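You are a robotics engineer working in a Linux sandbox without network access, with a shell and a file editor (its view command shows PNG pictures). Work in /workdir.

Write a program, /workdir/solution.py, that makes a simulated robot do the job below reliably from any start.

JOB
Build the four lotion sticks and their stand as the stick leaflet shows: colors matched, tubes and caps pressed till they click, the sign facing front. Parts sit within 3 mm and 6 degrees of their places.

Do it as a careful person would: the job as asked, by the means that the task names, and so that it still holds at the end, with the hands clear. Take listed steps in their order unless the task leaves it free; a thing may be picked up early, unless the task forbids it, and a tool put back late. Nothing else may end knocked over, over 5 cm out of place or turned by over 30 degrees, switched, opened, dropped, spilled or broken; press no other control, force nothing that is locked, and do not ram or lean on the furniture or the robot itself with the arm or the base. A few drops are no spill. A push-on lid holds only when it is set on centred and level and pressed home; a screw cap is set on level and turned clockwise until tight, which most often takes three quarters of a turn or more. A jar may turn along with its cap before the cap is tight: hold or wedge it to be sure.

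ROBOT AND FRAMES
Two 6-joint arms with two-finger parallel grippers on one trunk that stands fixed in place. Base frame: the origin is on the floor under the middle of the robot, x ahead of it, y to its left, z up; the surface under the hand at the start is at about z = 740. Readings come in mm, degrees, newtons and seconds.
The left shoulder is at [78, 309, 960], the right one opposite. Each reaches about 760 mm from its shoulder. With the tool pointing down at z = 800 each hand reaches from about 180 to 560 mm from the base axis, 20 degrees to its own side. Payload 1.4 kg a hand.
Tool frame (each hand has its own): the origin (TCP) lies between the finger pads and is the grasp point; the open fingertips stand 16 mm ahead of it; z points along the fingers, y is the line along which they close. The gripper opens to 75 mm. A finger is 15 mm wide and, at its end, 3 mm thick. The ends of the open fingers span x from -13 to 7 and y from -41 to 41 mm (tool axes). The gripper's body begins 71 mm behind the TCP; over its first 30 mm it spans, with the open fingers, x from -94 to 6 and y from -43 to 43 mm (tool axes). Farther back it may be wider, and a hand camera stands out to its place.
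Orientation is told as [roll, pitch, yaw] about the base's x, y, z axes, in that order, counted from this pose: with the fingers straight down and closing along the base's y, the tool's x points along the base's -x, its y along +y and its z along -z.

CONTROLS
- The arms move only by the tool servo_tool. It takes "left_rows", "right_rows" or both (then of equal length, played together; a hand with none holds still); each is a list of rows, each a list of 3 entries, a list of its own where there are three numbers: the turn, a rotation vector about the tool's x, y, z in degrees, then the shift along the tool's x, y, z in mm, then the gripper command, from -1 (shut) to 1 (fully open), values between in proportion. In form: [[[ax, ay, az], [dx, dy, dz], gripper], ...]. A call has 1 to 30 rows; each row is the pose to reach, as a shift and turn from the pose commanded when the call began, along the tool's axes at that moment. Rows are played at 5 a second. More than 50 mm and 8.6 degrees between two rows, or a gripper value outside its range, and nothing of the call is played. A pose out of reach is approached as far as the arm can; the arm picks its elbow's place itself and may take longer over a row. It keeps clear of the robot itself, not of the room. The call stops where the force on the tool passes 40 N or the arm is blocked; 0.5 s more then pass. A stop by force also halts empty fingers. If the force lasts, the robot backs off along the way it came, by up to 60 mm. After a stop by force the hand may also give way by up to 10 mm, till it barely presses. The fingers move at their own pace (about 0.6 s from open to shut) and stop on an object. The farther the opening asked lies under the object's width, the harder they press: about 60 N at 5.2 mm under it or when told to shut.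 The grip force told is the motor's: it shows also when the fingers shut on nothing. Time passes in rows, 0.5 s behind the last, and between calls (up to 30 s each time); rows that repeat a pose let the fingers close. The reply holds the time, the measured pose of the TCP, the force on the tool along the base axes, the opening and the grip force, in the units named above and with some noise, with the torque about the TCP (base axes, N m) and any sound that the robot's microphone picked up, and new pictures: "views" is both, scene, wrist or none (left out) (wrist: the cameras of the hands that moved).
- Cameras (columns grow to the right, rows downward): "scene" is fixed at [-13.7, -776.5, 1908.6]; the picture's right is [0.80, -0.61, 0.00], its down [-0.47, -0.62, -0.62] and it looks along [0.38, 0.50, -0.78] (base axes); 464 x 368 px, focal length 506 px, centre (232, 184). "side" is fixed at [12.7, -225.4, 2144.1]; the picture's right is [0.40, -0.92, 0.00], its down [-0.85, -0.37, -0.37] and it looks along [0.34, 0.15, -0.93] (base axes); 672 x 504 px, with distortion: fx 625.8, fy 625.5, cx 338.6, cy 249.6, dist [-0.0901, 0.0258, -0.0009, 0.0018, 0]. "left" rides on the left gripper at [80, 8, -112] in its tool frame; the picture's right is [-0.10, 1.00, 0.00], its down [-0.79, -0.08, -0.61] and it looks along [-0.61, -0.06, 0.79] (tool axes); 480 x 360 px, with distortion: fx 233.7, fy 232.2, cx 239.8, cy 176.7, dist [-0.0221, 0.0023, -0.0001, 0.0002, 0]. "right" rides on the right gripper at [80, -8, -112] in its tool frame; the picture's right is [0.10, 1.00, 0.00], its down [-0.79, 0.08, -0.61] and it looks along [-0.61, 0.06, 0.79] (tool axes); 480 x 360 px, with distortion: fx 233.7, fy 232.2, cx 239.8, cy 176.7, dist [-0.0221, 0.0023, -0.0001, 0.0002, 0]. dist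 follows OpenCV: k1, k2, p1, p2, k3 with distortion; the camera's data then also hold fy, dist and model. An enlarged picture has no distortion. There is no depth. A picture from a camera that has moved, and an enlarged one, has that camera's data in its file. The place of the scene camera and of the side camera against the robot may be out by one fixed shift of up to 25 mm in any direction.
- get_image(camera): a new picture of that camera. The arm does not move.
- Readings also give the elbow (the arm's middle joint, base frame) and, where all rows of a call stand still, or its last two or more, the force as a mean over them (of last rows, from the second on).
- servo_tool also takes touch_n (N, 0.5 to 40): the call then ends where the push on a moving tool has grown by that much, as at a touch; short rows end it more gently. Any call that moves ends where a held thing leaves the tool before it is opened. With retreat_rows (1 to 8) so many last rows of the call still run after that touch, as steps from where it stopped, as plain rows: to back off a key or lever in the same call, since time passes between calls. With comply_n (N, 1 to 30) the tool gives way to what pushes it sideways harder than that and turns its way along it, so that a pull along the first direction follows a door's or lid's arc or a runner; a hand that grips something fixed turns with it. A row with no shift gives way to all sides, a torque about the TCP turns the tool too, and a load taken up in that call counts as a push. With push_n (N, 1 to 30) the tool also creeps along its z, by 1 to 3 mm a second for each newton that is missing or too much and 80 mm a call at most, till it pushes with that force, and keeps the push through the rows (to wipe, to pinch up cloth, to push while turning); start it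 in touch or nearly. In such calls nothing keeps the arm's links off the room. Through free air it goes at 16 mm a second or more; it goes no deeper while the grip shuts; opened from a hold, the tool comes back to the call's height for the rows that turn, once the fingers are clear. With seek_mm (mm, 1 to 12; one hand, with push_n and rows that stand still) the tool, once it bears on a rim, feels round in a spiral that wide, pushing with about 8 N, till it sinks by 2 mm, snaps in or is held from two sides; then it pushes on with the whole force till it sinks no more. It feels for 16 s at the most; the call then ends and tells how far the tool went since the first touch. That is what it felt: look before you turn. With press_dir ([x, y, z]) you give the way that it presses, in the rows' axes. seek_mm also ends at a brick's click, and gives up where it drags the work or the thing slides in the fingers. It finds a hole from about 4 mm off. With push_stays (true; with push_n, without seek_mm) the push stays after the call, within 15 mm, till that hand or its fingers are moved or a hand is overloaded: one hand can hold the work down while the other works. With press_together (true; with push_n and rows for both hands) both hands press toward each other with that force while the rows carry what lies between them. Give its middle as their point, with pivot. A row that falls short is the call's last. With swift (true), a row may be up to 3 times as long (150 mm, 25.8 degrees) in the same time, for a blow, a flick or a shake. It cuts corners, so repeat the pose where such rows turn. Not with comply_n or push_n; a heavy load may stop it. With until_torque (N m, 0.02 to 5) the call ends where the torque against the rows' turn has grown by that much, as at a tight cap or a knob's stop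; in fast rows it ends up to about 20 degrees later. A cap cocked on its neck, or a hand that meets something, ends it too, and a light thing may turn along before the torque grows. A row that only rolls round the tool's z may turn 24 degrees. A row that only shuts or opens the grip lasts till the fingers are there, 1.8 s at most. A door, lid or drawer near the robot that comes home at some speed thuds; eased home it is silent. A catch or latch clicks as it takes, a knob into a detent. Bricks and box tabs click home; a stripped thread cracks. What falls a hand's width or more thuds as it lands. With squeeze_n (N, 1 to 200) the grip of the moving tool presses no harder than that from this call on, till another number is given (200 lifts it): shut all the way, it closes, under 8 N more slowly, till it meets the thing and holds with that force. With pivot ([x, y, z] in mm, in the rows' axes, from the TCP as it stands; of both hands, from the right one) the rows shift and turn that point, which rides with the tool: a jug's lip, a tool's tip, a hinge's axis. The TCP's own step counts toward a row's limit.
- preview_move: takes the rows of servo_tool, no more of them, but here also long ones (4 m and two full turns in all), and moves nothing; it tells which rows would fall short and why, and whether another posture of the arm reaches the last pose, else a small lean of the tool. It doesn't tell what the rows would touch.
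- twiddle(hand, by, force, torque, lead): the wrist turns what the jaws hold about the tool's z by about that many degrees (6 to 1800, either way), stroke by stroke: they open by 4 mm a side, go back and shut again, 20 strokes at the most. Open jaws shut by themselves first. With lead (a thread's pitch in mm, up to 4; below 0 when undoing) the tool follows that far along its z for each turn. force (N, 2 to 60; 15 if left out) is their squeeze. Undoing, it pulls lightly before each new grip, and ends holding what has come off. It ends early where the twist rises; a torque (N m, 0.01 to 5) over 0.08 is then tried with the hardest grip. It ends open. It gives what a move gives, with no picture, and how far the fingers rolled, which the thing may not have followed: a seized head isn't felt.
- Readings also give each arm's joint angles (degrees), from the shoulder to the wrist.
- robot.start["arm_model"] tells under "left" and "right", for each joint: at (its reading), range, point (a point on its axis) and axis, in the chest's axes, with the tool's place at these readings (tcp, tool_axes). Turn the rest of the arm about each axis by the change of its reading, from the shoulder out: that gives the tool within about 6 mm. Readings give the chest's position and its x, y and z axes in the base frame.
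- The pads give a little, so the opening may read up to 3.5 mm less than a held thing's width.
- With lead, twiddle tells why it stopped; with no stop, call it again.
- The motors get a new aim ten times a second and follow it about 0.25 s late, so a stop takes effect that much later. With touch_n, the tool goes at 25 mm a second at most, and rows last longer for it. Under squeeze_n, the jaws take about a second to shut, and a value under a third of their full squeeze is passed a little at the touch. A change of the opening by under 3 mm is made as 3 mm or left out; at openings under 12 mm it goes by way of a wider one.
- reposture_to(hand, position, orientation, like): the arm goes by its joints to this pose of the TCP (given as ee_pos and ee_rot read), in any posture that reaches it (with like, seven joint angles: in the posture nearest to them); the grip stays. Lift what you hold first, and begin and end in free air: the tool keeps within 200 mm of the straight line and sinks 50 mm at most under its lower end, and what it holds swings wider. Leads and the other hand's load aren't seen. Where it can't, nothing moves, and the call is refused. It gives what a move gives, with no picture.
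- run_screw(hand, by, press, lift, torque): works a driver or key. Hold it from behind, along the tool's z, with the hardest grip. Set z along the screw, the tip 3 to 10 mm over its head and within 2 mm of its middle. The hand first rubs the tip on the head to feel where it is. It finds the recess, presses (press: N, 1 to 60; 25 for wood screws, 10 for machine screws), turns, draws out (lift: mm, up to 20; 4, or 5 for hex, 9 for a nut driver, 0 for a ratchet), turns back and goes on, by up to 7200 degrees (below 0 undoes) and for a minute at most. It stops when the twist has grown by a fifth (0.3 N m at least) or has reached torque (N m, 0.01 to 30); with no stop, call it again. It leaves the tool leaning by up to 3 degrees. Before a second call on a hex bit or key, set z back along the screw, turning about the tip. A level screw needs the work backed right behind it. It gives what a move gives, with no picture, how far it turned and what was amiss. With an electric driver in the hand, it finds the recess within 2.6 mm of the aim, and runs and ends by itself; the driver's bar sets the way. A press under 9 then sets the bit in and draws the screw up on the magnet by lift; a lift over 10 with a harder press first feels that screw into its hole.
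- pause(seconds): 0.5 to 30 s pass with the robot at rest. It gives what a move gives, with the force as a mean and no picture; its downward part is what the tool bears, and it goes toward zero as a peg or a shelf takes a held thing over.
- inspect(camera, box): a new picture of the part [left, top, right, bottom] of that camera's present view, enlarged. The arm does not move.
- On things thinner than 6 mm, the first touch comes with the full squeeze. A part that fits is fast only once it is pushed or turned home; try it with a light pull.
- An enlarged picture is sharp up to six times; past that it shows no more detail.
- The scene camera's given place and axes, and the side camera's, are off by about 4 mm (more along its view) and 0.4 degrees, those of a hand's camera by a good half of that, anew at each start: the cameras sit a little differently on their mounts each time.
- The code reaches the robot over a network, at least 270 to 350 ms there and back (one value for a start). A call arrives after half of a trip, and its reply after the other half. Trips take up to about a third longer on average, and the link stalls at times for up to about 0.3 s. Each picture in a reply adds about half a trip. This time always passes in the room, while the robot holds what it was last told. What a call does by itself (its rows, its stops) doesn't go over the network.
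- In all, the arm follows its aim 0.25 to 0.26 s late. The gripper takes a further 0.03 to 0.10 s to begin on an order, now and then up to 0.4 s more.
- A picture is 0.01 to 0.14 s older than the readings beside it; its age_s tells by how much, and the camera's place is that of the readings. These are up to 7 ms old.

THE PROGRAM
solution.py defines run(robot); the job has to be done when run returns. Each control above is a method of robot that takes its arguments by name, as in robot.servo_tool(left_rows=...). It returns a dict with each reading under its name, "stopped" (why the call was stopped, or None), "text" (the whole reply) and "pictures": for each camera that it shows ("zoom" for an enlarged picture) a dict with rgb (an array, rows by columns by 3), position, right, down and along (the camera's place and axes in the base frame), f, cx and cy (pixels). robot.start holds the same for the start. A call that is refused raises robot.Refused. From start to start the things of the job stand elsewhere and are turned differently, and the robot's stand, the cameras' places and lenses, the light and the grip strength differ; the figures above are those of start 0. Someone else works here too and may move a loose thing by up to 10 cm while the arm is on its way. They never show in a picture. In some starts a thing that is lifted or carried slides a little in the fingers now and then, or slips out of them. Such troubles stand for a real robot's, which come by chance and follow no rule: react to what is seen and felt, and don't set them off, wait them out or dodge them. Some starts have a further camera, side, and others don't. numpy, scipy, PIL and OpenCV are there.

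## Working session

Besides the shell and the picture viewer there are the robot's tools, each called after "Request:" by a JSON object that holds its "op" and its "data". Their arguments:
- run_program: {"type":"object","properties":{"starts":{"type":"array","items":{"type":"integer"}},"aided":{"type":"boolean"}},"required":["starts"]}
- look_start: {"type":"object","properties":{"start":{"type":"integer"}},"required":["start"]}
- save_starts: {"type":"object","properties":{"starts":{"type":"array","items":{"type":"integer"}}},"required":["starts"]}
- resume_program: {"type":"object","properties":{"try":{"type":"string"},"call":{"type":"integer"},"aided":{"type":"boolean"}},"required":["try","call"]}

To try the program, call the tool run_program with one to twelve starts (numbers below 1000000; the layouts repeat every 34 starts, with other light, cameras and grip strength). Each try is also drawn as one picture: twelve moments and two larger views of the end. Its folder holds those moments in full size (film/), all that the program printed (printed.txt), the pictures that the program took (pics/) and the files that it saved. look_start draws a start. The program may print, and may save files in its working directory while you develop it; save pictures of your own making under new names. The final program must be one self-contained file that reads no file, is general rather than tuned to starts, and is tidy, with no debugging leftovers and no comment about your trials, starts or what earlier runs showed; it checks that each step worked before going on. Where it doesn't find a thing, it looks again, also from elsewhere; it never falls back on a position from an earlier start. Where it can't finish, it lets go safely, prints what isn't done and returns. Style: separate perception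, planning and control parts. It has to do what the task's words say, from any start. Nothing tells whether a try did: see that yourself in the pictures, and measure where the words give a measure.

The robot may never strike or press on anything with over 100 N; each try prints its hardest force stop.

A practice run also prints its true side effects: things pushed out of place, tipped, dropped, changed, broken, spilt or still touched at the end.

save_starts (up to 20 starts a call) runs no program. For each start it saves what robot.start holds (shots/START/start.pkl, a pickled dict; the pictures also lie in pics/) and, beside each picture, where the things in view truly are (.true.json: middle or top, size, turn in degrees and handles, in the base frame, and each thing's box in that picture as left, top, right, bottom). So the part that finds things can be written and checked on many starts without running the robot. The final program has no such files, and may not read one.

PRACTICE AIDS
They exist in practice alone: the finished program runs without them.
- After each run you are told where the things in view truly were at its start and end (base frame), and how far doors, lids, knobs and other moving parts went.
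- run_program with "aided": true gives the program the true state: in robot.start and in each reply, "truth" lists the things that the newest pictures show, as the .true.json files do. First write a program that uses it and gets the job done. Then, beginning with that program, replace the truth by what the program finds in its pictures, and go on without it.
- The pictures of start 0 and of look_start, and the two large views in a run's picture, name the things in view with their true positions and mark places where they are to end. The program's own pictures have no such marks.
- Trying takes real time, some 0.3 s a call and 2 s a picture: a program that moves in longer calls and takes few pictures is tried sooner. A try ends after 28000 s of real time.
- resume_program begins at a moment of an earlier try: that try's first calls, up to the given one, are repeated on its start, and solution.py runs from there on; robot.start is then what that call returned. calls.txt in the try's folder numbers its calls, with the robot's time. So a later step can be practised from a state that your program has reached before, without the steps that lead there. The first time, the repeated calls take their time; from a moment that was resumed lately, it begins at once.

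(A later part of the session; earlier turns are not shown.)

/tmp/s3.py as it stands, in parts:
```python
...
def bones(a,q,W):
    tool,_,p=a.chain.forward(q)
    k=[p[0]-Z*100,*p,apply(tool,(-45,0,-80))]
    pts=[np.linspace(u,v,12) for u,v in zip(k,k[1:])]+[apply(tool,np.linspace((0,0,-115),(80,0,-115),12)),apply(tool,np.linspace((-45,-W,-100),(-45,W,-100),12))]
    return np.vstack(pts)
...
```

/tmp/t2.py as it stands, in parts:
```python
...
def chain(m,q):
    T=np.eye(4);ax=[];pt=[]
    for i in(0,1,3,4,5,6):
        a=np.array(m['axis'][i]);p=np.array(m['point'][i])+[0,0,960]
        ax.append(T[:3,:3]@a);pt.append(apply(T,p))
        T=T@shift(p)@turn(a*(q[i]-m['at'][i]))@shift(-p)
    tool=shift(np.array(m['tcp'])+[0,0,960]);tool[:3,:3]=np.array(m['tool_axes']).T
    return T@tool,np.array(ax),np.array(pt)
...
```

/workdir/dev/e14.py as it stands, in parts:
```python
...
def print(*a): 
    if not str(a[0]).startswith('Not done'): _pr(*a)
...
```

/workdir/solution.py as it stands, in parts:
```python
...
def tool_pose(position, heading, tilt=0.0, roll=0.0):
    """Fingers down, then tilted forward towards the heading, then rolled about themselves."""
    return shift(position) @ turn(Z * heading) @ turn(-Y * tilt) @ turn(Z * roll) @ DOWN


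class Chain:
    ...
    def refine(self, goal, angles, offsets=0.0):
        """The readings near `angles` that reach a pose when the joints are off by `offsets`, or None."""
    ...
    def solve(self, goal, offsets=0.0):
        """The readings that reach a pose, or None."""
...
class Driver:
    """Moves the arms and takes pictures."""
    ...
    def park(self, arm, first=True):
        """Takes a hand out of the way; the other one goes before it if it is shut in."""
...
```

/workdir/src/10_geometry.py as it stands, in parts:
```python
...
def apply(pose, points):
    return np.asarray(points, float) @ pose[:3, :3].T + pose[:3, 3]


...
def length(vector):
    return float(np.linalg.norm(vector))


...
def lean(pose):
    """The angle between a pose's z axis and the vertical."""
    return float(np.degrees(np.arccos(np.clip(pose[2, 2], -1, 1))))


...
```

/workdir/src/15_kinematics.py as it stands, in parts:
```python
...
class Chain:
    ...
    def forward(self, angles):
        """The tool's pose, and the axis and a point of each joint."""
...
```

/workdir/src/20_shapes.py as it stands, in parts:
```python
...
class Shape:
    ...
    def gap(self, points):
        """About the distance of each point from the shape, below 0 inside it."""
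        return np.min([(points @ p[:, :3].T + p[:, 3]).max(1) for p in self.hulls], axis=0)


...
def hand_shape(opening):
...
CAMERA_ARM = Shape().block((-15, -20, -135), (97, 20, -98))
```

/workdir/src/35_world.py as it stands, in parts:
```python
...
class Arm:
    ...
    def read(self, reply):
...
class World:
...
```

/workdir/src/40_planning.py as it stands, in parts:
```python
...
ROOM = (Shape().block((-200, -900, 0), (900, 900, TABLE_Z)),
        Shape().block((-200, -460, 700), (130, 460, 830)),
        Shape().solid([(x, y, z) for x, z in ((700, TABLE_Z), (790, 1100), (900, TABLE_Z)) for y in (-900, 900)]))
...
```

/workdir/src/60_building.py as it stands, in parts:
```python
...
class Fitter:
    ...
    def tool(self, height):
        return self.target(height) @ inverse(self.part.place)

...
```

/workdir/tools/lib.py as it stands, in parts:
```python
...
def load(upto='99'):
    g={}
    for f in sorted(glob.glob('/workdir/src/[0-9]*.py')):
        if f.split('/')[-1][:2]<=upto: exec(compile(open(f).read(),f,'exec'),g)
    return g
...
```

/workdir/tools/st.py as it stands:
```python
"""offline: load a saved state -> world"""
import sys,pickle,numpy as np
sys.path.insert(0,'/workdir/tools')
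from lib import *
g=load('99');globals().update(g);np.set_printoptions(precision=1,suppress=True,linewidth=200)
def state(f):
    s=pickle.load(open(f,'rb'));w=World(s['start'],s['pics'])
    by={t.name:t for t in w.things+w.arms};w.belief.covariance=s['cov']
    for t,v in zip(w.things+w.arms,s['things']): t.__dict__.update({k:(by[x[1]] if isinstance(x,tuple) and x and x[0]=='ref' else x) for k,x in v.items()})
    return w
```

```bash
cd /workdir; grep -n "would meet" runs/036_start47/dev.txt | head -5 | cut -c1-500; sed -n 1,3p runs/036_start47/calls.txt; grep -n "^33[0-2]" runs/036_start47/calls.txt | cut -c1-700; grep -n "=====" runs/036_start47/dev.txt | cut -c1-200
```

```text
149:[68 86s]   L n=5 [-44.9   0.3  -1.2] err [26.  -1.3  0.6] at [304.8 -16.5 785.7] F [-0.6 -0.8 -4.8] w 26.0 44.9  left hand out of reach, approached as far as the arm can: row 3 (row 3: the arm would meet the robot's body; short by 11.0 mm and 0.0 degrees)
150:[69 87s]   L n=3 [-26.    1.3  -0.6] err [25.5 -1.1  0.4] at [304.3 -16.3 785.6] F [ 0.6 -1.  -4.9] w 25.7 55.6  left hand out of reach, approached as far as the arm can: row 1 (row 1: the arm would meet the robot's body; short by 9.0 mm and 0.0 degrees)
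151:[70 88s]   L n=5 [0. 0. 0.] push_n=1 comply_n=1 err [0.  0.1 0. ] at [304.3 -16.2 785.6] F [ 1.8 -1.6 -3.5] w 25.7 56.0  left hand out of reach, approached as far as the arm can: row 1 (row 1: the arm would meet the robot's body; short by 0.0 mm and 0.0 degrees)
516:[331 492s]   L n=7 [ 0.  -0.  -9.2] err [-0.1  0.   9.1] at [ 279.7 -103.8  830. ] F [-1.   1.6  1.4] w 28.8 36.7  left hand out of reach, approached as far as the arm can: row 3 (row 3: the arm would meet the robot's body; short by 4.0 mm and 0.0 degrees)
536:[337 502s]   L n=7 [ 0.  -0.  -8.7] err [-0.   0.   8.7] at [ 279.5 -103.8  829.5] F [-0.2 -2.5  2.3] w 28.8 37.3  left hand out of reach, approached as far as the arm can: row 3 (row 3: the arm would meet the robot's body; short by 4.0 mm and 0.0 degrees)
1 0.2 s get_image
2 0.7 s get_image
3 1.5 s preview_move
330:330 489.8 s inspect
331:331 491.9 s servo_tool
332:332 492.2 s inspect
179:[92 120s] ===== purple dial left tilt 15 headings 0 -44
214:[121 163s] ===== green dial left tilt 15 headings 15 -59
249:[149 205s] ===== orange dial left tilt 15 headings -15 -59
284:[176 244s] ===== blue dial left tilt 15 headings 0 -59
316:[201 283s] ===== purple tube left tilt 15 headings -38 -44
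358:[236 336s] ===== green tube left tilt 15 headings -38 -44
415:[267 389s] ===== orange tube left tilt 15 headings 7 1
457:[296 437s] ===== blue tube left tilt 15 headings -8 -14
473:[302 446s] ===== blue tube left tilt 38 headings 37 31
650:[380 565s] ===== blue tube left tilt 39 headings 31 31
826:[447 668s] ===== blue tube left tilt 39 headings 31 31
983:[514 766s] ===== blue tube left tilt 39 headings 31 31
1160:[581 869s] ===== blue tube left tilt 39 headings 31 -30
1172:[590 884s] ===== blue tube right tilt 15 headings -15 46
1221:[624 937s] ===== purple refill right tilt 15 headings -15 61
1268:[660 988s] ===== green refill right tilt 15 headings 0 61
1317:[692 1036s] ===== orange refill right tilt 15 headings -15 46
1368:[725 1085s] ===== blue refill right tilt 15 headings 0 46
1420:[757 1133s] ===== purple cap right tilt 15 headings 15 61
1516:[816 1214s] ===== green cap right tilt 15 headings -15 46
1580:[861 1282s] ===== orange cap right tilt 15 headings 0 46
1645:[907 1351s] ===== blue cap right tilt 15 headings -15 46
1702:[948 1413s] ===== first post left tilt 38 headings 7 1
1818:[1004 1492s] ===== second post left tilt 38 headings 10 -88
1905:[1048 1557s] ===== second post right tilt 8 headings 92 2
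2006:[1107 1646s] ===== sign right tilt 14 headings 81 91
```

```bash
cd /workdir && grep -E "^\[(65[0-9]|66[0-5]) " runs/036_start48/dev.txt | cut -c1-300; echo; grep -E "^\[(78[5-9]|79[0-9]|80[0-9]) " runs/036_start48/dev.txt | grep -v "fit[0-9]" | cut -c1-300
```

```text
[650 960s]   fit410 Sta:0.78 gCap:0.89 pCap:0.79 fPos:0.70 (6) seen 0.02 [-1.1 -1.  -0.5  0.1  0.1 -0.2] [ 0.2  0.3 -0.1  0.   0.  -0.1]
[651 960s]   fit411 fPos:0.72 pCap:0.79 gCap:0.85 sPos:0.73 (4) seen 0.56 [-0.9 -1.  -1.  -0.1 -0.  -0.2] [ 0.3 -1.7 -0.8 -0.1 -0.5 -0.2]
[651 960s]   fit412 Sta:0.73 gCap:0.85 pCap:0.79 fPos:0.73 (5) seen 0.02 [ 0.   0.   0.2  0.   0.1 -0. ] [-0.   0.   0.1 -0.  -0.  -0. ]
[651 960s] come first post 10 [ 4.  -2.9 34.6] [-0.1 -0.8 -0.5] grasp [80.8 -0.4 92.4] F [ 2.2 -1.8  0.5]
[653 965s]   L n=11 [-44.3 259.3  94.8] err [-4.1  0.7  1.1] at [ 286.8  351.8 1002.1] F [ 0.9 -0.1 -0.1] w 15.4 32.2 
[655 968s]   R n=9 [-32.  290.3 -25.8] err [ 0.8 -2.5 -3.9] at [257.2 -54.4 972.5] F [-3.2 -2.7 -2.6] w 74.8 0.0 
[656 968s]   fit413 Sta:0.98 oDia:0.67 gDia:0.49 oTub:0.78 (8) seen 0.67 [-0.2  0.6  0.5  0.  -0.1  0.1] [-0.  -0.2  0.1  0.   0.  -0. ]
[656 968s]   fit414 Sta:0.98 oDia:0.67 oTub:0.78 gTub:0.58 (6) seen 0.67 [-0.2  0.6  0.5  0.  -0.1  0.1] [-0.  -0.2  0.1  0.   0.  -0. ]
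[658 972s]   R n=5 [ 62.  133.3 -66.4] err [-1.2  3.   1.6] at [317.2  82.4 907.2] F [-0.1 -0.9  0.2] w 74.8 0.1 
[659 972s]   fit415 Sta:0.96 pDia:0.33 pTub:0.74 pCap:0.79 (5) seen 0.25 [ 0.3 -0.9 -1.1 -0.1 -0.1 -0.3] [-0.   0.   0.3  0.  -0.  -0. ]
[659 972s]   fit416 Sta:0.96 pTub:0.74 pCap:0.79 sPos:0.72 (4) seen 0.24 [ 0.3 -0.9 -1.1 -0.1 -0.1 -0.3] [-0.   0.   0.4  0.  -0.  -0. ]
[660 972s]   fit417 fPos:0.69 Sta:0.93 pCap:0.81 pTub:0.00 (5) seen 0.46 [ 0.1  0.5 -0.2 -0.1 -0.   0. ] [-2.7  1.1  4.2 -0.1  0.6 -0.2]
[660 972s]   fit418 fPos:0.69 Sta:0.93 pCap:0.81 sPos:0.59 (4) seen 0.46 [ 0.1  0.5 -0.2 -0.1 -0.   0. ] [-2.7  1.1  4.2 -0.1  0.6 -0.2]
[661 972s]   fit419 fPos:0.85 Sta:0.93 pCap:0.68 pTub:0.69 (5) seen 0.65 [-0.  -1.2  0.1 -0.3 -0.5  0.4] [ 0.7 -1.9  0.7 -0.3  0.1  0.3]
[661 972s]   fit420 fPos:0.85 Sta:0.93 pCap:0.68 pTub:0.69 (4) seen 0.65 [-0.  -1.2  0.1 -0.3 -0.5  0.4] [ 0.7 -1.9  0.7 -0.3  0.1  0.3]
[661 972s] add_eye first post 22 [-117.5  267.9  154.3] [-0.2 38.9  0.8] grasp [83.4 -0.2 90. ] F [-0.1 -0.9  0.2]
[661 972s] TROUBLE row 1 steps farther than a row can; nothing moved ['place', 'g', 'assemble', 'fit', 'enter', 'aim', 'g', 'land', 'play', 'call', 'call', 'call', '_answer']
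[662 972s]   fit421 fPos:0.87 Sta:0.74 (2) seen 0.65 [-0.1 -0.   0.1  0.  -0.   0. ] [ 0.3  0.2 -0.3  0.1 -0.  -0. ]
[663 978s]   R n=9 [-11.3 -16.7  69.9] err [2.6 0.6 0.1] at [309.4  65.9 976.1] F [-0.7 -1.1 -2.3] w 74.8 0.1 
[663 978s] SAVED recover663 after call 663
[663 978s] ===== first post left tilt 45 headings 1 0
[663 978s] held [83.  -0.1 90.4] [0. 0. 0.] 15.4
[665 982s]   R n=12 [ -21.7 -407.5   23.2] err [ 1.5 -1.   3.9] at [ 291.1 -350.6 1004.5] F [0.  0.5 1.2] w 74.8 0.1 

[785 1145s] slot second post True 180
[785 1145s] PLACED True second post on stand [100.4  35.   10.1] lean 0.1 yaw 179.9 lands 1 dips 1 cpu 133
[785 1145s] SAVED second_post after call 785
[785 1145s] ===== sign right tilt 14 headings 91 90
[787 1152s]   L n=14 [-29.2 314.2  57.6] err [ 1.8  1.4 -0.4] at [291.6 350.9 999.5] F [-0.4  0.7 -1.5] w 75.1 0.0 
[789 1157s]   R n=18 [ 283.3 -349.3  -79.5] err [-4.1 -1.9  2.2] at [ 604.7 -473.4  844.8] F [-3.3  0.9  0.8] w 26.4 0.1 
[791 1160s]   R n=3 [ 11.6   8.  -21.6] err [ 1.3 -1.  -0.3] at [ 616.9 -466.6  822.2] F [-9.4  3.  -0.4] w 26.4 0.0 
[793 1162s]   R n=2 [  3.3   5.1 -14.8] err [1.9 0.2 1.2] at [ 622.3 -461.4  808.9] F [-7.6  3.5  0.6] w 26.4 0.0 
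[794 1163s]   R n=1 [-0.1  1.2 -6.8] err [0.7 0.3 0.3] at [ 622.9 -459.9  802.4] F [-9.5  3.1  0.6] w 26.4 0.0 
[795 1164s]   R n=1 [-0.7 -0.3 -0.3] err [0.8 0.2 0.5] at [ 623.  -459.9  802.6] F [-4.9  2.5  0.9] w 26.4 0.0 
[796 1165s]   R n=1 [-0.8 -0.2 -0.5] err [-2.1  1.1 -3.1] at [ 620.1 -459.   798.9] F [ 5.1 -1.9 -0.6] w 26.4 0.0 
[797 1166s]   R n=1 [ 2.1 -1.1  3.1] err [ 0.  -0.4  0.3] at [ 622.2 -460.5  802.4] F [ 7.7 -3.  -2.7] w 26.4 0.1 
[798 1169s]   R n=2 [0. 0. 0.] squeeze_n=12 err [-5.5  0.   1.7] at [ 616.8 -460.6  804. ] F [-6.6  1.9  2.5] w 5.8 11.3 
[799 1172s]   R n=10 [-41.7  -0.6  -0.4] err [17.7 -0.4  1.5] at [ 592.9 -461.6  804.1] F [0.8 0.7 1.2] w 4.3 7.6 
[799 1172s] TROUBLE the right hand can't reach [ 593. -462.  844.] ['place', 'g', 'assemble', 'g', 'take', 'line']
[800 1175s]   R n=9 [-19.4   6.   69.9] err [-7.   2.3 -3.7] at [ 566.9 -453.4  870.2] F [ 8.9 -3.3  0.1] w 3.8 9.8 
[801 1175s] SAVED recover801 after call 801
[801 1175s] ASIDE sign
[801 1175s] ===== sign right tilt 9 headings 95 30
[801 1175s] held [ 6.1 -0.2 60.1] [0. 0. 0.] 3.8
[803 1180s]   R n=16 [-97.6 431.4 -28.9] err [-1.7  0.6  0.2] at [465.3 -16.1 840.5] F [-5.8 -3.4 -0.8] w 3.8 10.1 
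[805 1183s]   R n=6 [  1.7  -1.  -32.3] err [ 0.7 -2.   0.7] at [467.4 -19.1 809.3] F [-3.3 -0.8  0.1] w 3.8 10.0 
[806 1186s]   R n=10 [0. 0. 0.] push_n=3 err [-0.3 -0.3 -8.5] at [467.1 -19.4 800.8] F [-0.4  0.1  4.9] w 3.8 10.1 
[807 1188s]   R n=5 [0. 0. 0.] push_n=1 comply_n=1 err [ 0.1  0.  -0.1] at [467.2 -19.4 800.7] F [-3.1 -1.8  5.2] w 3.8 10.0 
[808 1189s]   R n=2 [0. 0. 0.] squeeze_n=200 err [-0.1  0.3 -1.4] at [467.1 -19.1 799.3] F [0.8 0.4 0.6] w 13.6 0.1 
[809 1191s]   R n=4 [-7.2 -4.2 44.2] err [ 1.4 -0.1 -1.7] at [461.5 -23.3 841.9] F [ 3.1  2.  -1.7] w 13.6 0.0 
```

```bash
cd /workdir && grep -h -o "the arm would meet [a-z' ]*" runs/0[2-3]*/dev.txt | sort | uniq -c; grep -l "would meet" runs/0[1-3]*/dev.txt; grep -E "^\[(8[1-9][0-9]) " runs/036_start48/dev.txt | grep -v "fit[0-9]" | cut -c1-220 | head -40
```

```text
      7 the arm would meet the other arm
     54 the arm would meet the robot's body
runs/017_start6/dev.txt
runs/018_start6/dev.txt
runs/023_start18/dev.txt
runs/023_start3/dev.txt
runs/024_start10/dev.txt
runs/024_start13/dev.txt
runs/026_start13/dev.txt
runs/031_start17/dev.txt
runs/032_start13/dev.txt
runs/034_start5/dev.txt
runs/036_start47/dev.txt
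[810 1191s] ASIDE done sign [470.3 -17.2 740. ]
[810 1191s] SAVED aside810 after call 810
[810 1191s] ===== sign right tilt 14 headings 30 90
[812 1194s]   R n=2 [-3.  -2.1 -1.4] err [-0.7 -1.9  0. ] at [458.2 -27.7 841. ] F [7.  4.1 0. ] w 25.8 0.0 
[814 1196s]   R n=3 [  6.6   6.1 -22.5] err [-1.3  0.4  2.2] at [462.7 -21.6 820.9] F [-3.9 -3.6  0.6] w 25.8 0.2 
[816 1198s]   R n=2 [  3.5   3.9 -17.9] err [ 0.2  0.2 -0.8] at [467.1 -19.  802.3] F [-6.1 -4.6  0.5] w 25.8 0.0 
[817 1199s]   R n=1 [ 1.   0.6 -5. ] err [-0.3  0.8  0.7] at [467.8 -17.6 798. ] F [-1.3 -1.8  1.6] w 25.8 0.1 
[818 1200s]   R n=1 [ 0.3 -0.8 -0.7] err [-0.2  0.7  0.5] at [467.9 -17.7 797.8] F [0.6 0.3 2. ] w 25.8 0.1 
[819 1204s]   R n=2 [0. 0. 0.] squeeze_n=12 err [ 0.1  0.  -2.2] at [468.  -17.7 795.6] F [-0.8 -0.7 -0.1] w 3.8 13.2 
[820 1206s]   R n=6 [-0.1 -0.1 40. ] err [ 2.1 -0.  -3.8] at [470.  -17.6 831.7] F [ 0.4  0.8 -2.3] w 3.8 13.5 
[821 1207s]   R n=2 [0. 0. 0.] squeeze_n=40 err [-0.5 -0.9  1. ] at [469.5 -18.5 832.7] F [ 4.7  3.9 -1.2] w 3.2 52.7 
[822 1207s] held [10.6 -0.1 56.1] [ 0.2 -0.  -0.2] 3.2
[824 1212s]   R n=14 [-138.4   -6.2  169.7] err [-0.4  0.3  0.6] at [ 330.8  -20.9 1003.4] F [3.1 2.4 1.6] w 3.2 52.9 
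[826 1212s] come sign 110 [ 1.   1.1 93.2] [-0.3 -0.3 -0.7] grasp [10.3 -0.1 55.6] F [3.1 2.4 1.6] lean 0.0 lean 0.0
[828 1218s]   L n=12 [ -35.8 -203.5   28.6] err [-0.3  1.5 -1.2] at [ 246.5  142.2 1039.4] F [ 0.6 -1.3  2.3] w 75.1 0.0 
[831 1218s] add_eye sign 321 [ 1.4  0.7 97. ] [-0.6 -0.2 -0.6] grasp [ 9.7 -0.2 52.9] F [ 0.6 -1.3  2.3] lean 0.1 lean 0.0
[832 1224s]   R n=3 [ -1.2  -1.2 -16.1] err [-0.7 -0.9 -0. ] at [329.9 -22.5 987.6] F [3.1 4.6 1.2] w 3.2 53.4 
[834 1224s] come sign 321 [-2.  -1.1 80.8] [-0.4  0.4  0.4] grasp [ 9.9 -0.2 52.9] F [3.1 4.6 1.2] lean 0.1 lean 0.0
[835 1228s]   R n=4 [  1.7   0.8 -20.9] err [-0.2  0.5  0.9] at [330.7 -21.1 967.7] F [1.9 2.7 0.8] w 3.2 52.8 
[836 1231s]   R n=8 [ 0.2 -0.5 -8.3] err [-0.1  0.3 -0.3] at [330.7 -21.3 959.2] F [1.7 3.5 1.7] w 3.2 52.3 
[838 1231s] aim sign 321 [ 0.1  0.7 52.4] [ 0.2 -0.3 -0.1] grasp [ 9.8 -0.3 53. ] F [1.7 3.5 1.7] lean 0.1 lean 0.0
[839 1236s]   R n=5 [ 0.   0.  -6.3] err [-0.  -0.1  1.8] at [330.7 -21.3 954.8] F [1.4 2.3 1.6] w 3.2 53.1 
[841 1236s] dip sign 321 [ 0.7 -0.1 47.8] [ 0.3 -0.4 -0.2] grasp [ 9.6 -0.3 53. ] F [1.4 2.3 1.6] lean 0.5 lean 0.2
[842 1241s]   R n=2 [-0.  -0.  -1.8] err [ 0.8 -0.1 -0.3] at [331.6 -21.6 952.6] F [1.8 0.5 0.3] w 3.2 53.4 
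[844 1241s] dip sign 321 [ 1.1 -0.  45.9] [ 0.3 -0.4 -0.3] grasp [ 9.7 -0.3 53. ] F [1.8 0.5 0.3] lean 0.6 lean 0.2
[845 1247s]   R n=5 [ -0.7   0.3 -13.4] err [-1.2 -0.1  0.8] at [329.4 -21.3 940. ] F [1.5 0.8 0.9] w 3.2 53.3 
[847 1247s] lower sign 321 [ 0.5 -0.2 32.8] [ 0.2 -0.1 -0.2] grasp [ 9.5 -0.4 53. ] F [1.5 0.8 0.9] lean 0.9 lean 0.3
[848 1252s]   R n=5 [ -0.4   0.4 -13.6] err [ 0.   0.3 -0.3] at [329.1 -20.9 925.7] F [-1.3 -1.2  0.8] w 3.2 52.7 
[850 1252s] lower sign 321 [ 0.9  0.3 19.4] [ 0.2 -0.1 -0.1] grasp [ 9.3 -0.4 52.8] F [-1.3 -1.2  0.8] lean 1.0 lean 0.4
[851 1259s]   R n=5 [ -0.8  -0.1 -13.5] err [-0.4  0.6  0.5] at [328.3 -20.6 912.9] F [ 0.5 -1.2  1.5] w 3.2 52.9 
[853 1259s] lower sign 311 [0.8 0.2 6.4] [ 0.   0.  -0.2] grasp [ 8.9 -0.4 52.7] F [ 0.5 -1.2  1.5] lean 1.4 lean 0.7
[854 1266s]   R n=7 [-0.5 -0.2  0. ] push_n=4 comply_n=2 err [ 1.1 -0.2 -7.3] at [329.  -21.2 905.6] F [1.2 0.2 5.3] w 3.2 52.6 
[856 1266s] press sign 321 [ 0.7 -0.1 -0.5] [ 0.  -0.5 -0.3] grasp [ 8.9 -0.4 52.7] F [1.2 0.2 5.3] lean 1.3 lean 0.5
[857 1274s]   R n=5 [0. 0. 0.] push_n=1 comply_n=1 err [0.1 0.2 0. ] at [329.1 -21.1 905.9] F [-0.1 -2.2  3. ] w 3.2 52.6 
[858 1276s]   R n=2 [0. 0. 0.] squeeze_n=200 err [-0.3 -0.5 -1.5] at [328.8 -21.6 904.3] F [-1.5 -1.4  0.8] w 14.2 0.0 
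[859 1277s]   R n=4 [  0.4 -10.6  43.6] err [-0.4 -0.3 -2.7] at [328.8 -32.4 945.2] F [ 0.2  0.4 -1.3] w 14.2 0.1 
[861 1277s] PLACED True sign on stand [ -1.3  34.6 110.6] lean 0.4 yaw 0.0 lands 1 dips 1 cpu 169
[861 1277s] SAVED sign after call 861
[863 1283s]   L n=12 [ 35.3 202.1 -27.8] err [ 2.2 -2.2  0.3] at [292.8 347.7 999.9] F [-2.4 -0.6 -2.1] w 75.1 0.0 
[865 1287s]   R n=14 [ -38.4 -309.4   54.4] err [ 1.6 -0.8  0.1] at [ 291.9 -351.   999.9] F [ 1.5 -0.1 -0.2] w 14.2 0.0 
```

```bash
cd /workdir && cat tools/lib.py; ls runs/036_start47 | head -50; grep -E "^\[(69[0-9]|68[0-9]) " runs/036_start37/dev.txt | grep -v "fit[0-9]" | cut -c1-220; grep PREVIEW runs/036_start37/dev.txt | cut -c1-150
```

```text
import glob,pickle,sys,time,json
def load(upto='99'):
    g={}
    for f in sorted(glob.glob('/workdir/src/[0-9]*.py')):
        if f.split('/')[-1][:2]<=upto: exec(compile(open(f).read(),f,'exec'),g)
    return g
def draw(g,layers,hidden=(),scale=2,reach=2):
    import cv2,numpy as np
    v=layers[0].view
    im=cv2.resize(np.clip(v.rgb,0,255).astype(np.uint8)[...,::-1],None,fx=scale,fy=scale,interpolation=cv2.INTER_CUBIC).copy()
    for l in layers:
        if l.view is not v: continue
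        c=g['visible_contour'](*l,[(o.shape,o.pose) for o in layers if o is not l and o.view is v]+list(hidden))[0]
        if not len(c.points): continue
        px,n,sh=g['trace'](v,c,l.pose)
        o,w=g['edge_candidates'](v,c,px,n,reach)
        s=np.minimum(1,(w*np.exp(-.5*o**2)).max(1)/.3)
        for p,k in zip(px,s):
            cv2.circle(im,tuple((((p+.5)*scale-.5)*16).astype(int)),14,(0,int(255*k),int(255*(1-k))) if k<.99 else (255,255,0),-1,cv2.LINE_AA,4)
    return im
def tile(ims,cols,out):
    import cv2,numpy as np
    h=max(i.shape[0] for i in ims);w=max(i.shape[1] for i in ims)
    W=np.zeros((h*((len(ims)+cols-1)//cols),w*cols,3),np.uint8)
    for k,i in enumerate(ims): W[k//cols*h:k//cols*h+i.shape[0],k%cols*w:k%cols*w+i.shape[1]]=i
    cv2.imwrite(out,W)
def calib(g,make,params,obs,sig,iters=5,reach=(8,5,3,2,2)):
    """obs: list of [view, pose(cam<-model), up, hidden]; fits dims + a free pose per obs"""
    import numpy as np
    from scipy.spatial import cKDTree
    names=list(sig);p0=dict(params);params=dict(params);n=len(names)
    for it in range(iters):
        H=np.zeros((n+6*len(obs),)*2);b=np.zeros(len(H));rs=[]
        for j,o in enumerate(obs):
            v,T,up,hid,arg=o
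            S=make(*arg,**params)
            r=g['fit_shapes'](lambda x:[g['Layer'](v,S,g['nudge'](T,x),up)],[10,10,10,5,5,5],hid,reach=reach[it]);o[1]=T=g['nudge'](T,r.values)
            c=g['visible_contour'](v,S,T,up,hid)[0];px,nn,sh=g['trace'](v,c,T)
            off,w=g['edge_candidates'](v,c,px,nn,reach[it]);wd=reach[it]/2.5
            pull=w*np.exp(-.5*(off/wd)**2);t=(pull*off).sum(1)/(pull.sum(1)+1e-9);W=pull.sum(1)/(pull.sum(1)+.15)*sh
            J=np.zeros((len(px),len(H)))
            for k,name in enumerate(names):
                q=dict(params);q[name]+=.004
                c2=make(*arg,**q).contour(g['inverse'](T)[:3,3],T[:3,:3].T@up)
                key=lambda c:np.hstack([c.points,c.across*3,c.inner[:,None]])
                d,i=cKDTree(key(c2)).query(key(c))
                J[:,k]=np.where(d<.03,((v.pixels(g['apply'](T,c2.points[i]))-px)*nn).sum(1)/.004,0)
            for k in range(6):
                J[:,n+6*j+k]=((v.pixels(g['apply'](g['nudge'](T,np.eye(6)[k]*.01),c.points))-px)*nn).sum(1)/.01
            H+=J.T@(J*W[:,None]);b+=J.T@(W*t);rs.append((r.support[0],np.sqrt((W*t*t).sum()/W.sum())))
        s=np.array([sig[k] for k in names]);H[np.arange(n),np.arange(n)]+=1/s**2;b[:n]-=np.array([params[k]-p0[k] for k in names])/s**2
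        H[np.arange(n,len(H)),np.arange(n,len(H))]+=.01
        x=np.linalg.solve(H,b);C=np.sqrt(np.diag(np.linalg.inv(H)))
        for k,name in enumerate(names):params[name]+=x[k]
        for j,o in enumerate(obs):o[1]=g['nudge'](o[1],x[n+6*j:n+6*j+6])
    print({k:f'{params[k]:.2f}±{C[i]:.2f}' for i,k in enumerate(names)},np.round(np.mean(rs,0),2))
    return params
def toolpose(g,st,h):
    T=g['shift'](st[h+'_ee_pos']);T[:3,:3]=g['Rotation'].from_euler('xyz',st[h+'_ee_rot'],degrees=True).as_matrix()@g['DOWN'][:3,:3];return T
def truth(g,k):
    import numpy as np
    seen={}
    for f in glob.glob(f'/workdir/shots/{k%34}/pics/*.true.json'):
        for t in json.load(open(f))['things']: seen[(t['name'],tuple(t['centre']))]=t
    o={}
    for (n,c),t in sorted(seen.items(),key=lambda a:-a[0][1][1]):
        n=n.replace('twist ','').replace('balm ','').replace('counter ','').replace('wooden ','').replace('slotted ','')
        if n=='post': n='post 1' if 'post 0' in o else 'post 0'
        o[n]=g['standing'](c[0],c[1],t['foot_top_z'][0],t['yaw'])
    def mix(a,b,w): T=o[a].copy();T[:3,3]=o[a][:3,3]*(1-w)+o[b][:3,3]*w;return T
    o['blue tube']=mix('green tube','purple tube',.5);o['orange tube']=mix('green tube','purple tube',1.5)
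    o['orange cap']=mix('purple cap','green cap',.5);o['blue cap']=mix('purple cap','green cap',1.5)
    return o
aside590.state
blue_cap.state
blue_dial.state
blue_refill.state
blue_tube.state
calls.txt
dev.txt
film
film.png
first_post.state
fit
green_cap.state
green_dial.state
green_refill.state
green_tube.state
moves.txt
orange_cap.state
orange_dial.state
orange_refill.state
orange_tube.state
pics
printed.txt
purple_cap.state
purple_dial.state
purple_refill.state
purple_tube.state
recover300.state
recover380.state
recover447.state
recover514.state
recover581.state
second_post.state
sign.state
solution.py
stand.state
survey.state
[680 973s]   L n=3 [ 0.  -0.  -3.8] err [-0.6  0.1 -0.6] at [ 332.9 -113.   884.4] F [ 2.  -2.2  0.5] w 15.2 38.4 
[682 973s] dip second post 21 [-0.  -0.7 14.8] [ 0.2 -0.3  0.7] grasp [ 41.2   0.8 108.7] F [ 2.  -2.2  0.5]
[683 977s]   L n=5 [  0.8   1.1 -12.8] err [ 1.1 -0.   3.6] at [ 335.1 -111.9  875.4] F [ 2.9 -3.3  6.1] w 15.2 38.1 
[685 977s] lower second post 21 [ 0.6 -1.3  6.4] [-0.4 -0.1  0.1] grasp [ 40.8   0.8 108.6] F [ 2.9 -3.3  6.1]
[686 982s]   L n=7 [-0.4  0.9  0. ] push_n=4 comply_n=2 err [ 0.1 -0.5 -0.2] at [ 334.8 -111.4  875.6] F [ 2.7 -3.3  5.8] w 15.2 38.2 
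[688 982s] press second post 21 [ 0.5 -1.7  6. ] [-0.6 -0.1  0.3] grasp [ 40.7   0.8 109.1] F [ 2.7 -3.3  5.8]
[689 986s]   L n=7 [-0.4  1.2  0. ] push_n=6 comply_n=2 err [ 0.4 -1.1  0.1] at [ 335.  -111.3  875.9] F [ 2.3 -3.1  6.7] w 15.2 38.1 
[691 986s] press second post 21 [ 0.5 -2.   5.5] [-0.8 -0.2  0.4] grasp [ 40.8   0.8 109.6] F [ 2.3 -3.1  6.7]
[692 991s]   L n=7 [-0.4  1.4  0. ] push_n=9 comply_n=2 err [-0.1 -1.2 -0.9] at [ 334.8 -110.9  874.9] F [ 2.6 -1.3 10.3] w 15.2 38.5 
[694 991s] press second post 21 [ 0.6 -2.5  4.3] [-0.9 -0.2  0.5] grasp [ 41.6   0.6 110.3] F [ 2.6 -1.3 10.3]
[694 991s] TROUBLE the second post doesn't go home ['place', 'g', 'assemble', 'fit', 'press']
[695 996s]   L n=8 [-0.1  0.1 70. ] err [-0.4 -0.1 -5.2] at [ 334.7 -110.8  940.3] F [-3.5  4.7 -1.6] w 15.2 38.5 
[697 999s]   R n=8 [ 0.   0.1 69.9] err [ 0.4  1.7 -0.7] at [ 200.4 -149.6  969.4] F [ 0.5 -1.6 -2.4] w 74.9 0.1 
[697 999s] SAVED recover697 after call 697
[697 999s] ===== second post left tilt 28 headings -91 -91
[697 999s] held [ 51.4   0.7 113.9] [0. 0. 0.] 15.2
[699 1003s]   R n=13 [  94.6 -211.7   25.7] err [-1.3 -1.9  0.5] at [ 290.8 -352.4  997.7] F [ 3.  -0.3  1.5] w 74.9 0.1 
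[704 1004s]   PREVIEW refused right [ 290.9 -352.4  997.6] [ 204.4 -150.9  893.1]
[705 1004s]   PREVIEW refused right [ 290.9 -352.4  997.6] [ 204.4 -150.9  893.1]
[706 1004s]   PREVIEW refused right [ 290.9 -352.4  997.6] [ 204.4 -150.9  893.1]
[707 1004s]   PREVIEW refused right [ 290.9 -352.4  997.6] [ 204.4 -150.9  893.1]
[708 1004s]   PREVIEW refused right [ 290.9 -352.4  997.6] [ 204.4 -150.9  893.1]
[709 1004s]   PREVIEW refused right [ 290.9 -352.4  997.6] [ 204.4 -150.9  893.1]
[710 1004s]   PREVIEW refused right [ 290.9 -352.4  997.6] [ 204.4 -150.9  893.1]
[711 1004s]   PREVIEW refused right [ 290.9 -352.4  997.6] [ 204.4 -150.9  893.1]
[712 1004s]   PREVIEW refused right [ 290.9 -352.4  997.6] [ 204.4 -150.9  893.1]
[713 1004s]   PREVIEW refused right [ 290.9 -352.4  997.6] [ 204.4 -150.9  893.1]
[714 1004s]   PREVIEW refused right [ 290.9 -352.4  997.6] [ 204.4 -150.9  893.1]
[715 1004s]   PREVIEW refused right [ 290.9 -352.4  997.6] [ 204.4 -150.9  893.1]
```

```bash
cd /workdir && cat > /tmp/meet.py <<'E'
import sys,re,glob
sys.path.insert(0,'/workdir/tools')
from st import *
for f in sorted(glob.glob('runs/0[2-3]*/dev.txt')):
    t=open(f).read()
    if "robot's body" not in t: continue
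    d=f[:-8];st=glob.glob(d+'/*.state')
    if not st: continue
    s=pickle.load(open(st[0],'rb'));w=World(s['start'],s['pics'])
    mv={}
    for l in open(d+'/moves.txt'):
        x=l.split();mv[int(x[0])]=(x[1],np.array(x[5:],float).reshape(3,6))
    last=None
    for m in re.finditer(r"\[(\d+) \d+s\].*robot's body",t):
        c=int(m[1])
        if c not in mv: continue
        a=w.arms[mv[c][0]=='r'];q=mv[c][1][2];tool,ax,pts=a.chain.forward(q)
        if last is not None and length(T0-tool[:3,3])<5: continue
        last=1;T0=tool[:3,3]
        print(d[5:],c,a.name,'tcp',tool[:3,3],'tilt',round(180-lean(tool)),'cam',apply(tool,(80,0,-112)),'wrist',pts[-2],'elbow',pts[2],'q',q,'room',[round(s_.gap(apply(tool,np.vstack([hand_shape(30).skin,CAMERA_ARM.skin]))).min()) for s_ in ROOM][1],round(cdist(a.chain.bones(q)[0],a.chain.bones(q)[2]).min()))
E
python3 /tmp/meet.py
```

```text
023_start3 518 left tcp [ 198.   158.3 1007.9] tilt 52 cam [ 100.4  255.1 1014.5] wrist [ 142.5  214.1 1176.5] elbow [ -79.   444.5 1105. ] q [ 46.2 -56.7 140.4  44.6  90.8   1.3] room 162 68
023_start3 730 right tcp [ 242.  -168.3  984.9] tilt 53 cam [ 126.9 -243.7  989.1] wrist [ 171.9 -210.4 1152.1] elbow [ -86.4 -417.7 1122.4] q [ 38.7 -52.  145.9  33.5  94.6   3.1] room 137 72
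024_start10 642 right tcp [263.4  78.4 866.2] tilt 52 cam [187.5 -36.2 872.4] wrist [ 225.6    8.1 1034.3] elbow [  97.5 -229.8 1217.3] q [ 61.7  13.  132.6 -17.7  91.7   6.6] room 33 284
024_start10 675 right tcp [272.5  93.4 846.3] tilt 45 cam [196.3 -19.2 868. ] wrist [ 241.9   41.8 1022.4] elbow [ 112.8 -200.4 1207.3] q [ 61.9  20.6 122.9  -8.8  92.7   6.5] room 38 303
024_start13 56 left tcp [319.6 -16.8 788.5] tilt 27 cam [198.  -11.2 852.8] wrist [306.6 -41.1 969.2] elbow [ 154.8  169.  1182.7] q [ 54.1  32.5 109.4  19.9 109.8  49.6] room 42 327
026_start13 62 left tcp [314.6 -16.5 788.6] tilt 25 cam [195.   -9.7 856.5] wrist [306.9 -40.7 969.7] elbow [ 154.8  169.2 1182.9] q [ 54.1  32.4 109.1  21.2 108.3  49.4] room 40 323
031_start17 66 right tcp [ 220.  -145.4  782.1] tilt 7 cam [ 210.  -237.1  884.2] wrist [240.4 -90.4 956.7] elbow [ 104.  -248.8 1219.6] q [ 49.3  10.4 143.6  19.4  87.9 -37. ] room 38 162
032_start13 59 left tcp [344.8 -26.4 787.9] tilt 35 cam [215.1 -23.4 833.8] wrist [306.5 -47.6 965.4] elbow [ 156.7  163.8 1179.3] q [ 54.7  33.8 110.1  12.  116.2  49.5] room 58 334
034_start5 66 right tcp [301.8 -30.5 782.1] tilt 23 cam [187.5 -54.5 855. ] wrist [303.4  -7.4 964.9] elbow [ 147.7 -194.6 1196.6] q [ 50.3  26.3 120.9  14.6 103.5  36.5] room 33 276
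036_start47 68 left tcp [304.2 -18.7 791.1] tilt 25 cam [184.4 -12.9 858.5] wrist [295.  -44.5 971.6] elbow [ 149.   169.5 1185. ] q [ 55.7  31.5 109.8  22.  109.1  51.3] room 33 323
036_start47 331 left tcp [ 277.1 -106.9  833.2] tilt 38 cam [ 161.1 -170.2  871.7] wrist [ 228.9 -174.1  986.8] elbow [ 136.    86.5 1124.1] q [ 70.4  51.6  65.8  68.7 127.8 101.9] room 20 285
```

View /workdir/runs/036_start47/film.png

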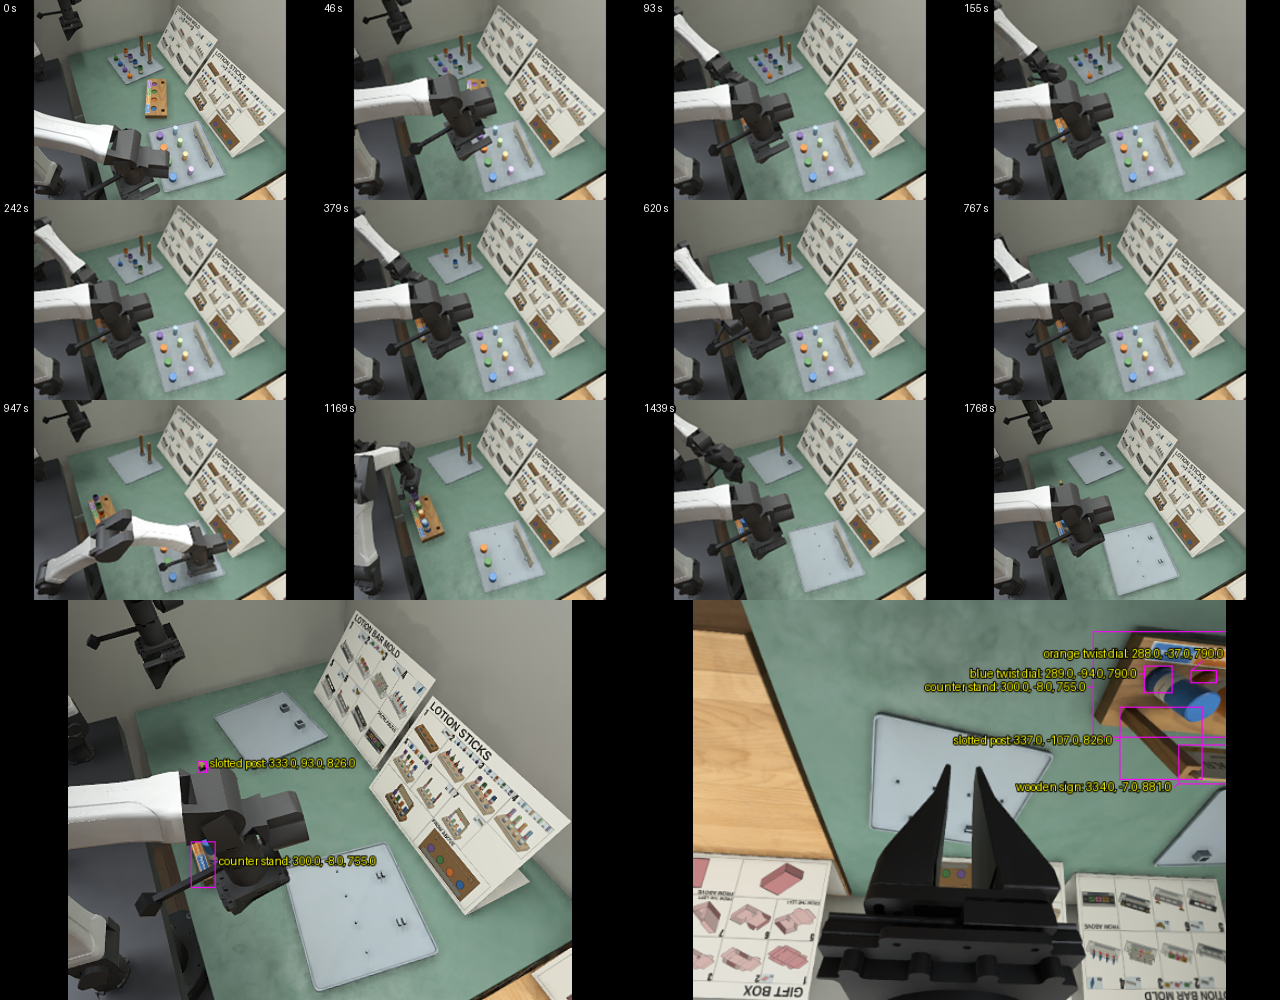

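```bash
cd /workdir && cat > /tmp/e20.py <<'E'

import re,pickle
def run(robot):
    d=Driver(robot);w=d.world;out=[]
    for arm in w.arms: d.park(arm)
    for arm in w.arms:
        for tilt,heading in ((20,0),(38,0),(38,-40),(38,35),(50,-50),(50,0),(8,-60)):
            for y in (-200,-110,-50,0,60,130,220,330):
                for x in (230,270,310):
                    rows=[];q=None
                    for z in range(930,760,-6):
                        P=tool_pose((x,y*arm.side,z),heading*arm.side,tilt)
                        q=arm.chain.solve(P) if q is None else arm.chain.refine(P,q)
                        if q is None: break
                        rows.append((P,q))
                    if len(rows)<10: continue
                    t=robot.preview_move(**d.rows(arm,[r[0] for r in rows]))['text']
                    out.append((arm.name,tilt,heading,x,y,rows,t))
    pickle.dump((out,{k:v for k,v in robot.start.items() if k!='pictures'}),open('map.pkl','wb'))
    print(len(out))
E
cat src/[0-9]*.py /tmp/e20.py > solution.py
```

```text
(no output)
```

Request:
{"op": "run_program", "data": {"starts": [0]}}

```text
start 0: the program ran to its end; ended at 95 s after 310 calls; force stops 0; side effects: none; picture: runs/037_start0/film.png
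truly, at the start (base frame, mm): counter stand middle [567.0, -139.0, 755.0], turned -89.0 degrees; purple twist dial middle [489.0, 224.0, 772.0], turned -92.0 degrees; purple balm refill middle [556.0, -540.0, 774.0], turned -95.0 degrees; green twist dial middle [492.0, 356.0, 772.0], turned -92.0 degrees; green balm refill middle [567.0, -408.0, 774.0], turned -95.0 degrees; orange twist dial middle [487.0, 158.0, 772.0], turned -92.0 degrees; orange balm refill middle [562.0, -474.0, 774.0], turned -95.0 degrees; blue twist dial middle [491.0, 290.0, 772.0], turned -92.0 degrees; blue balm refill middle [573.0, -343.0, 774.0], turned -95.0 degrees; slotted post middle [661.0, 303.0, 820.0], turned -92.0 degrees; slotted post middle [658.0, 203.0, 820.0], turned -92.0 degrees; wooden sign middle [659.0, -449.0, 775.0], turned -95.0 degrees; purple tube middle [566.0, 288.0, 771.0], turned -92.0 degrees; purple cap middle [498.0, -336.0, 760.0], turned -95.0 degrees; green tube middle [562.0, 156.0, 771.0], turned -92.0 degrees; green cap middle [487.0, -468.0, 760.0], turned -95.0 degrees
truly, at the end (base frame, mm): counter stand middle [567.0, -139.0, 755.0], turned -89.0 degrees; purple twist dial middle [489.0, 224.0, 772.0], turned -92.0 degrees; purple balm refill middle [556.0, -540.0, 774.0], turned -95.0 degrees; green twist dial middle [492.0, 356.0, 772.0], turned -92.0 degrees; green balm refill middle [567.0, -408.0, 774.0], turned -95.0 degrees; orange twist dial middle [487.0, 158.0, 772.0], turned -92.0 degrees; orange balm refill middle [562.0, -474.0, 774.0], turned -95.0 degrees; blue twist dial middle [491.0, 290.0, 772.0], turned -92.0 degrees; blue balm refill middle [573.0, -343.0, 774.0], turned -95.0 degrees; slotted post middle [661.0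, 303.0, 820.0], turned -92.0 degrees; slotted post middle [658.0, 203.0, 820.0], turned -92.0 degrees; wooden sign middle [659.0, -449.0, 775.0], turned -95.0 degrees; purple tube middle [566.0, 288.0, 771.0], turned -92.0 degrees; purple cap middle [498.0, -336.0, 760.0], turned -95.0 degrees; green tube middle [562.0, 156.0, 771.0], turned -92.0 degrees; green cap middle [487.0, -468.0, 760.0], turned -95.0 degrees
304
```

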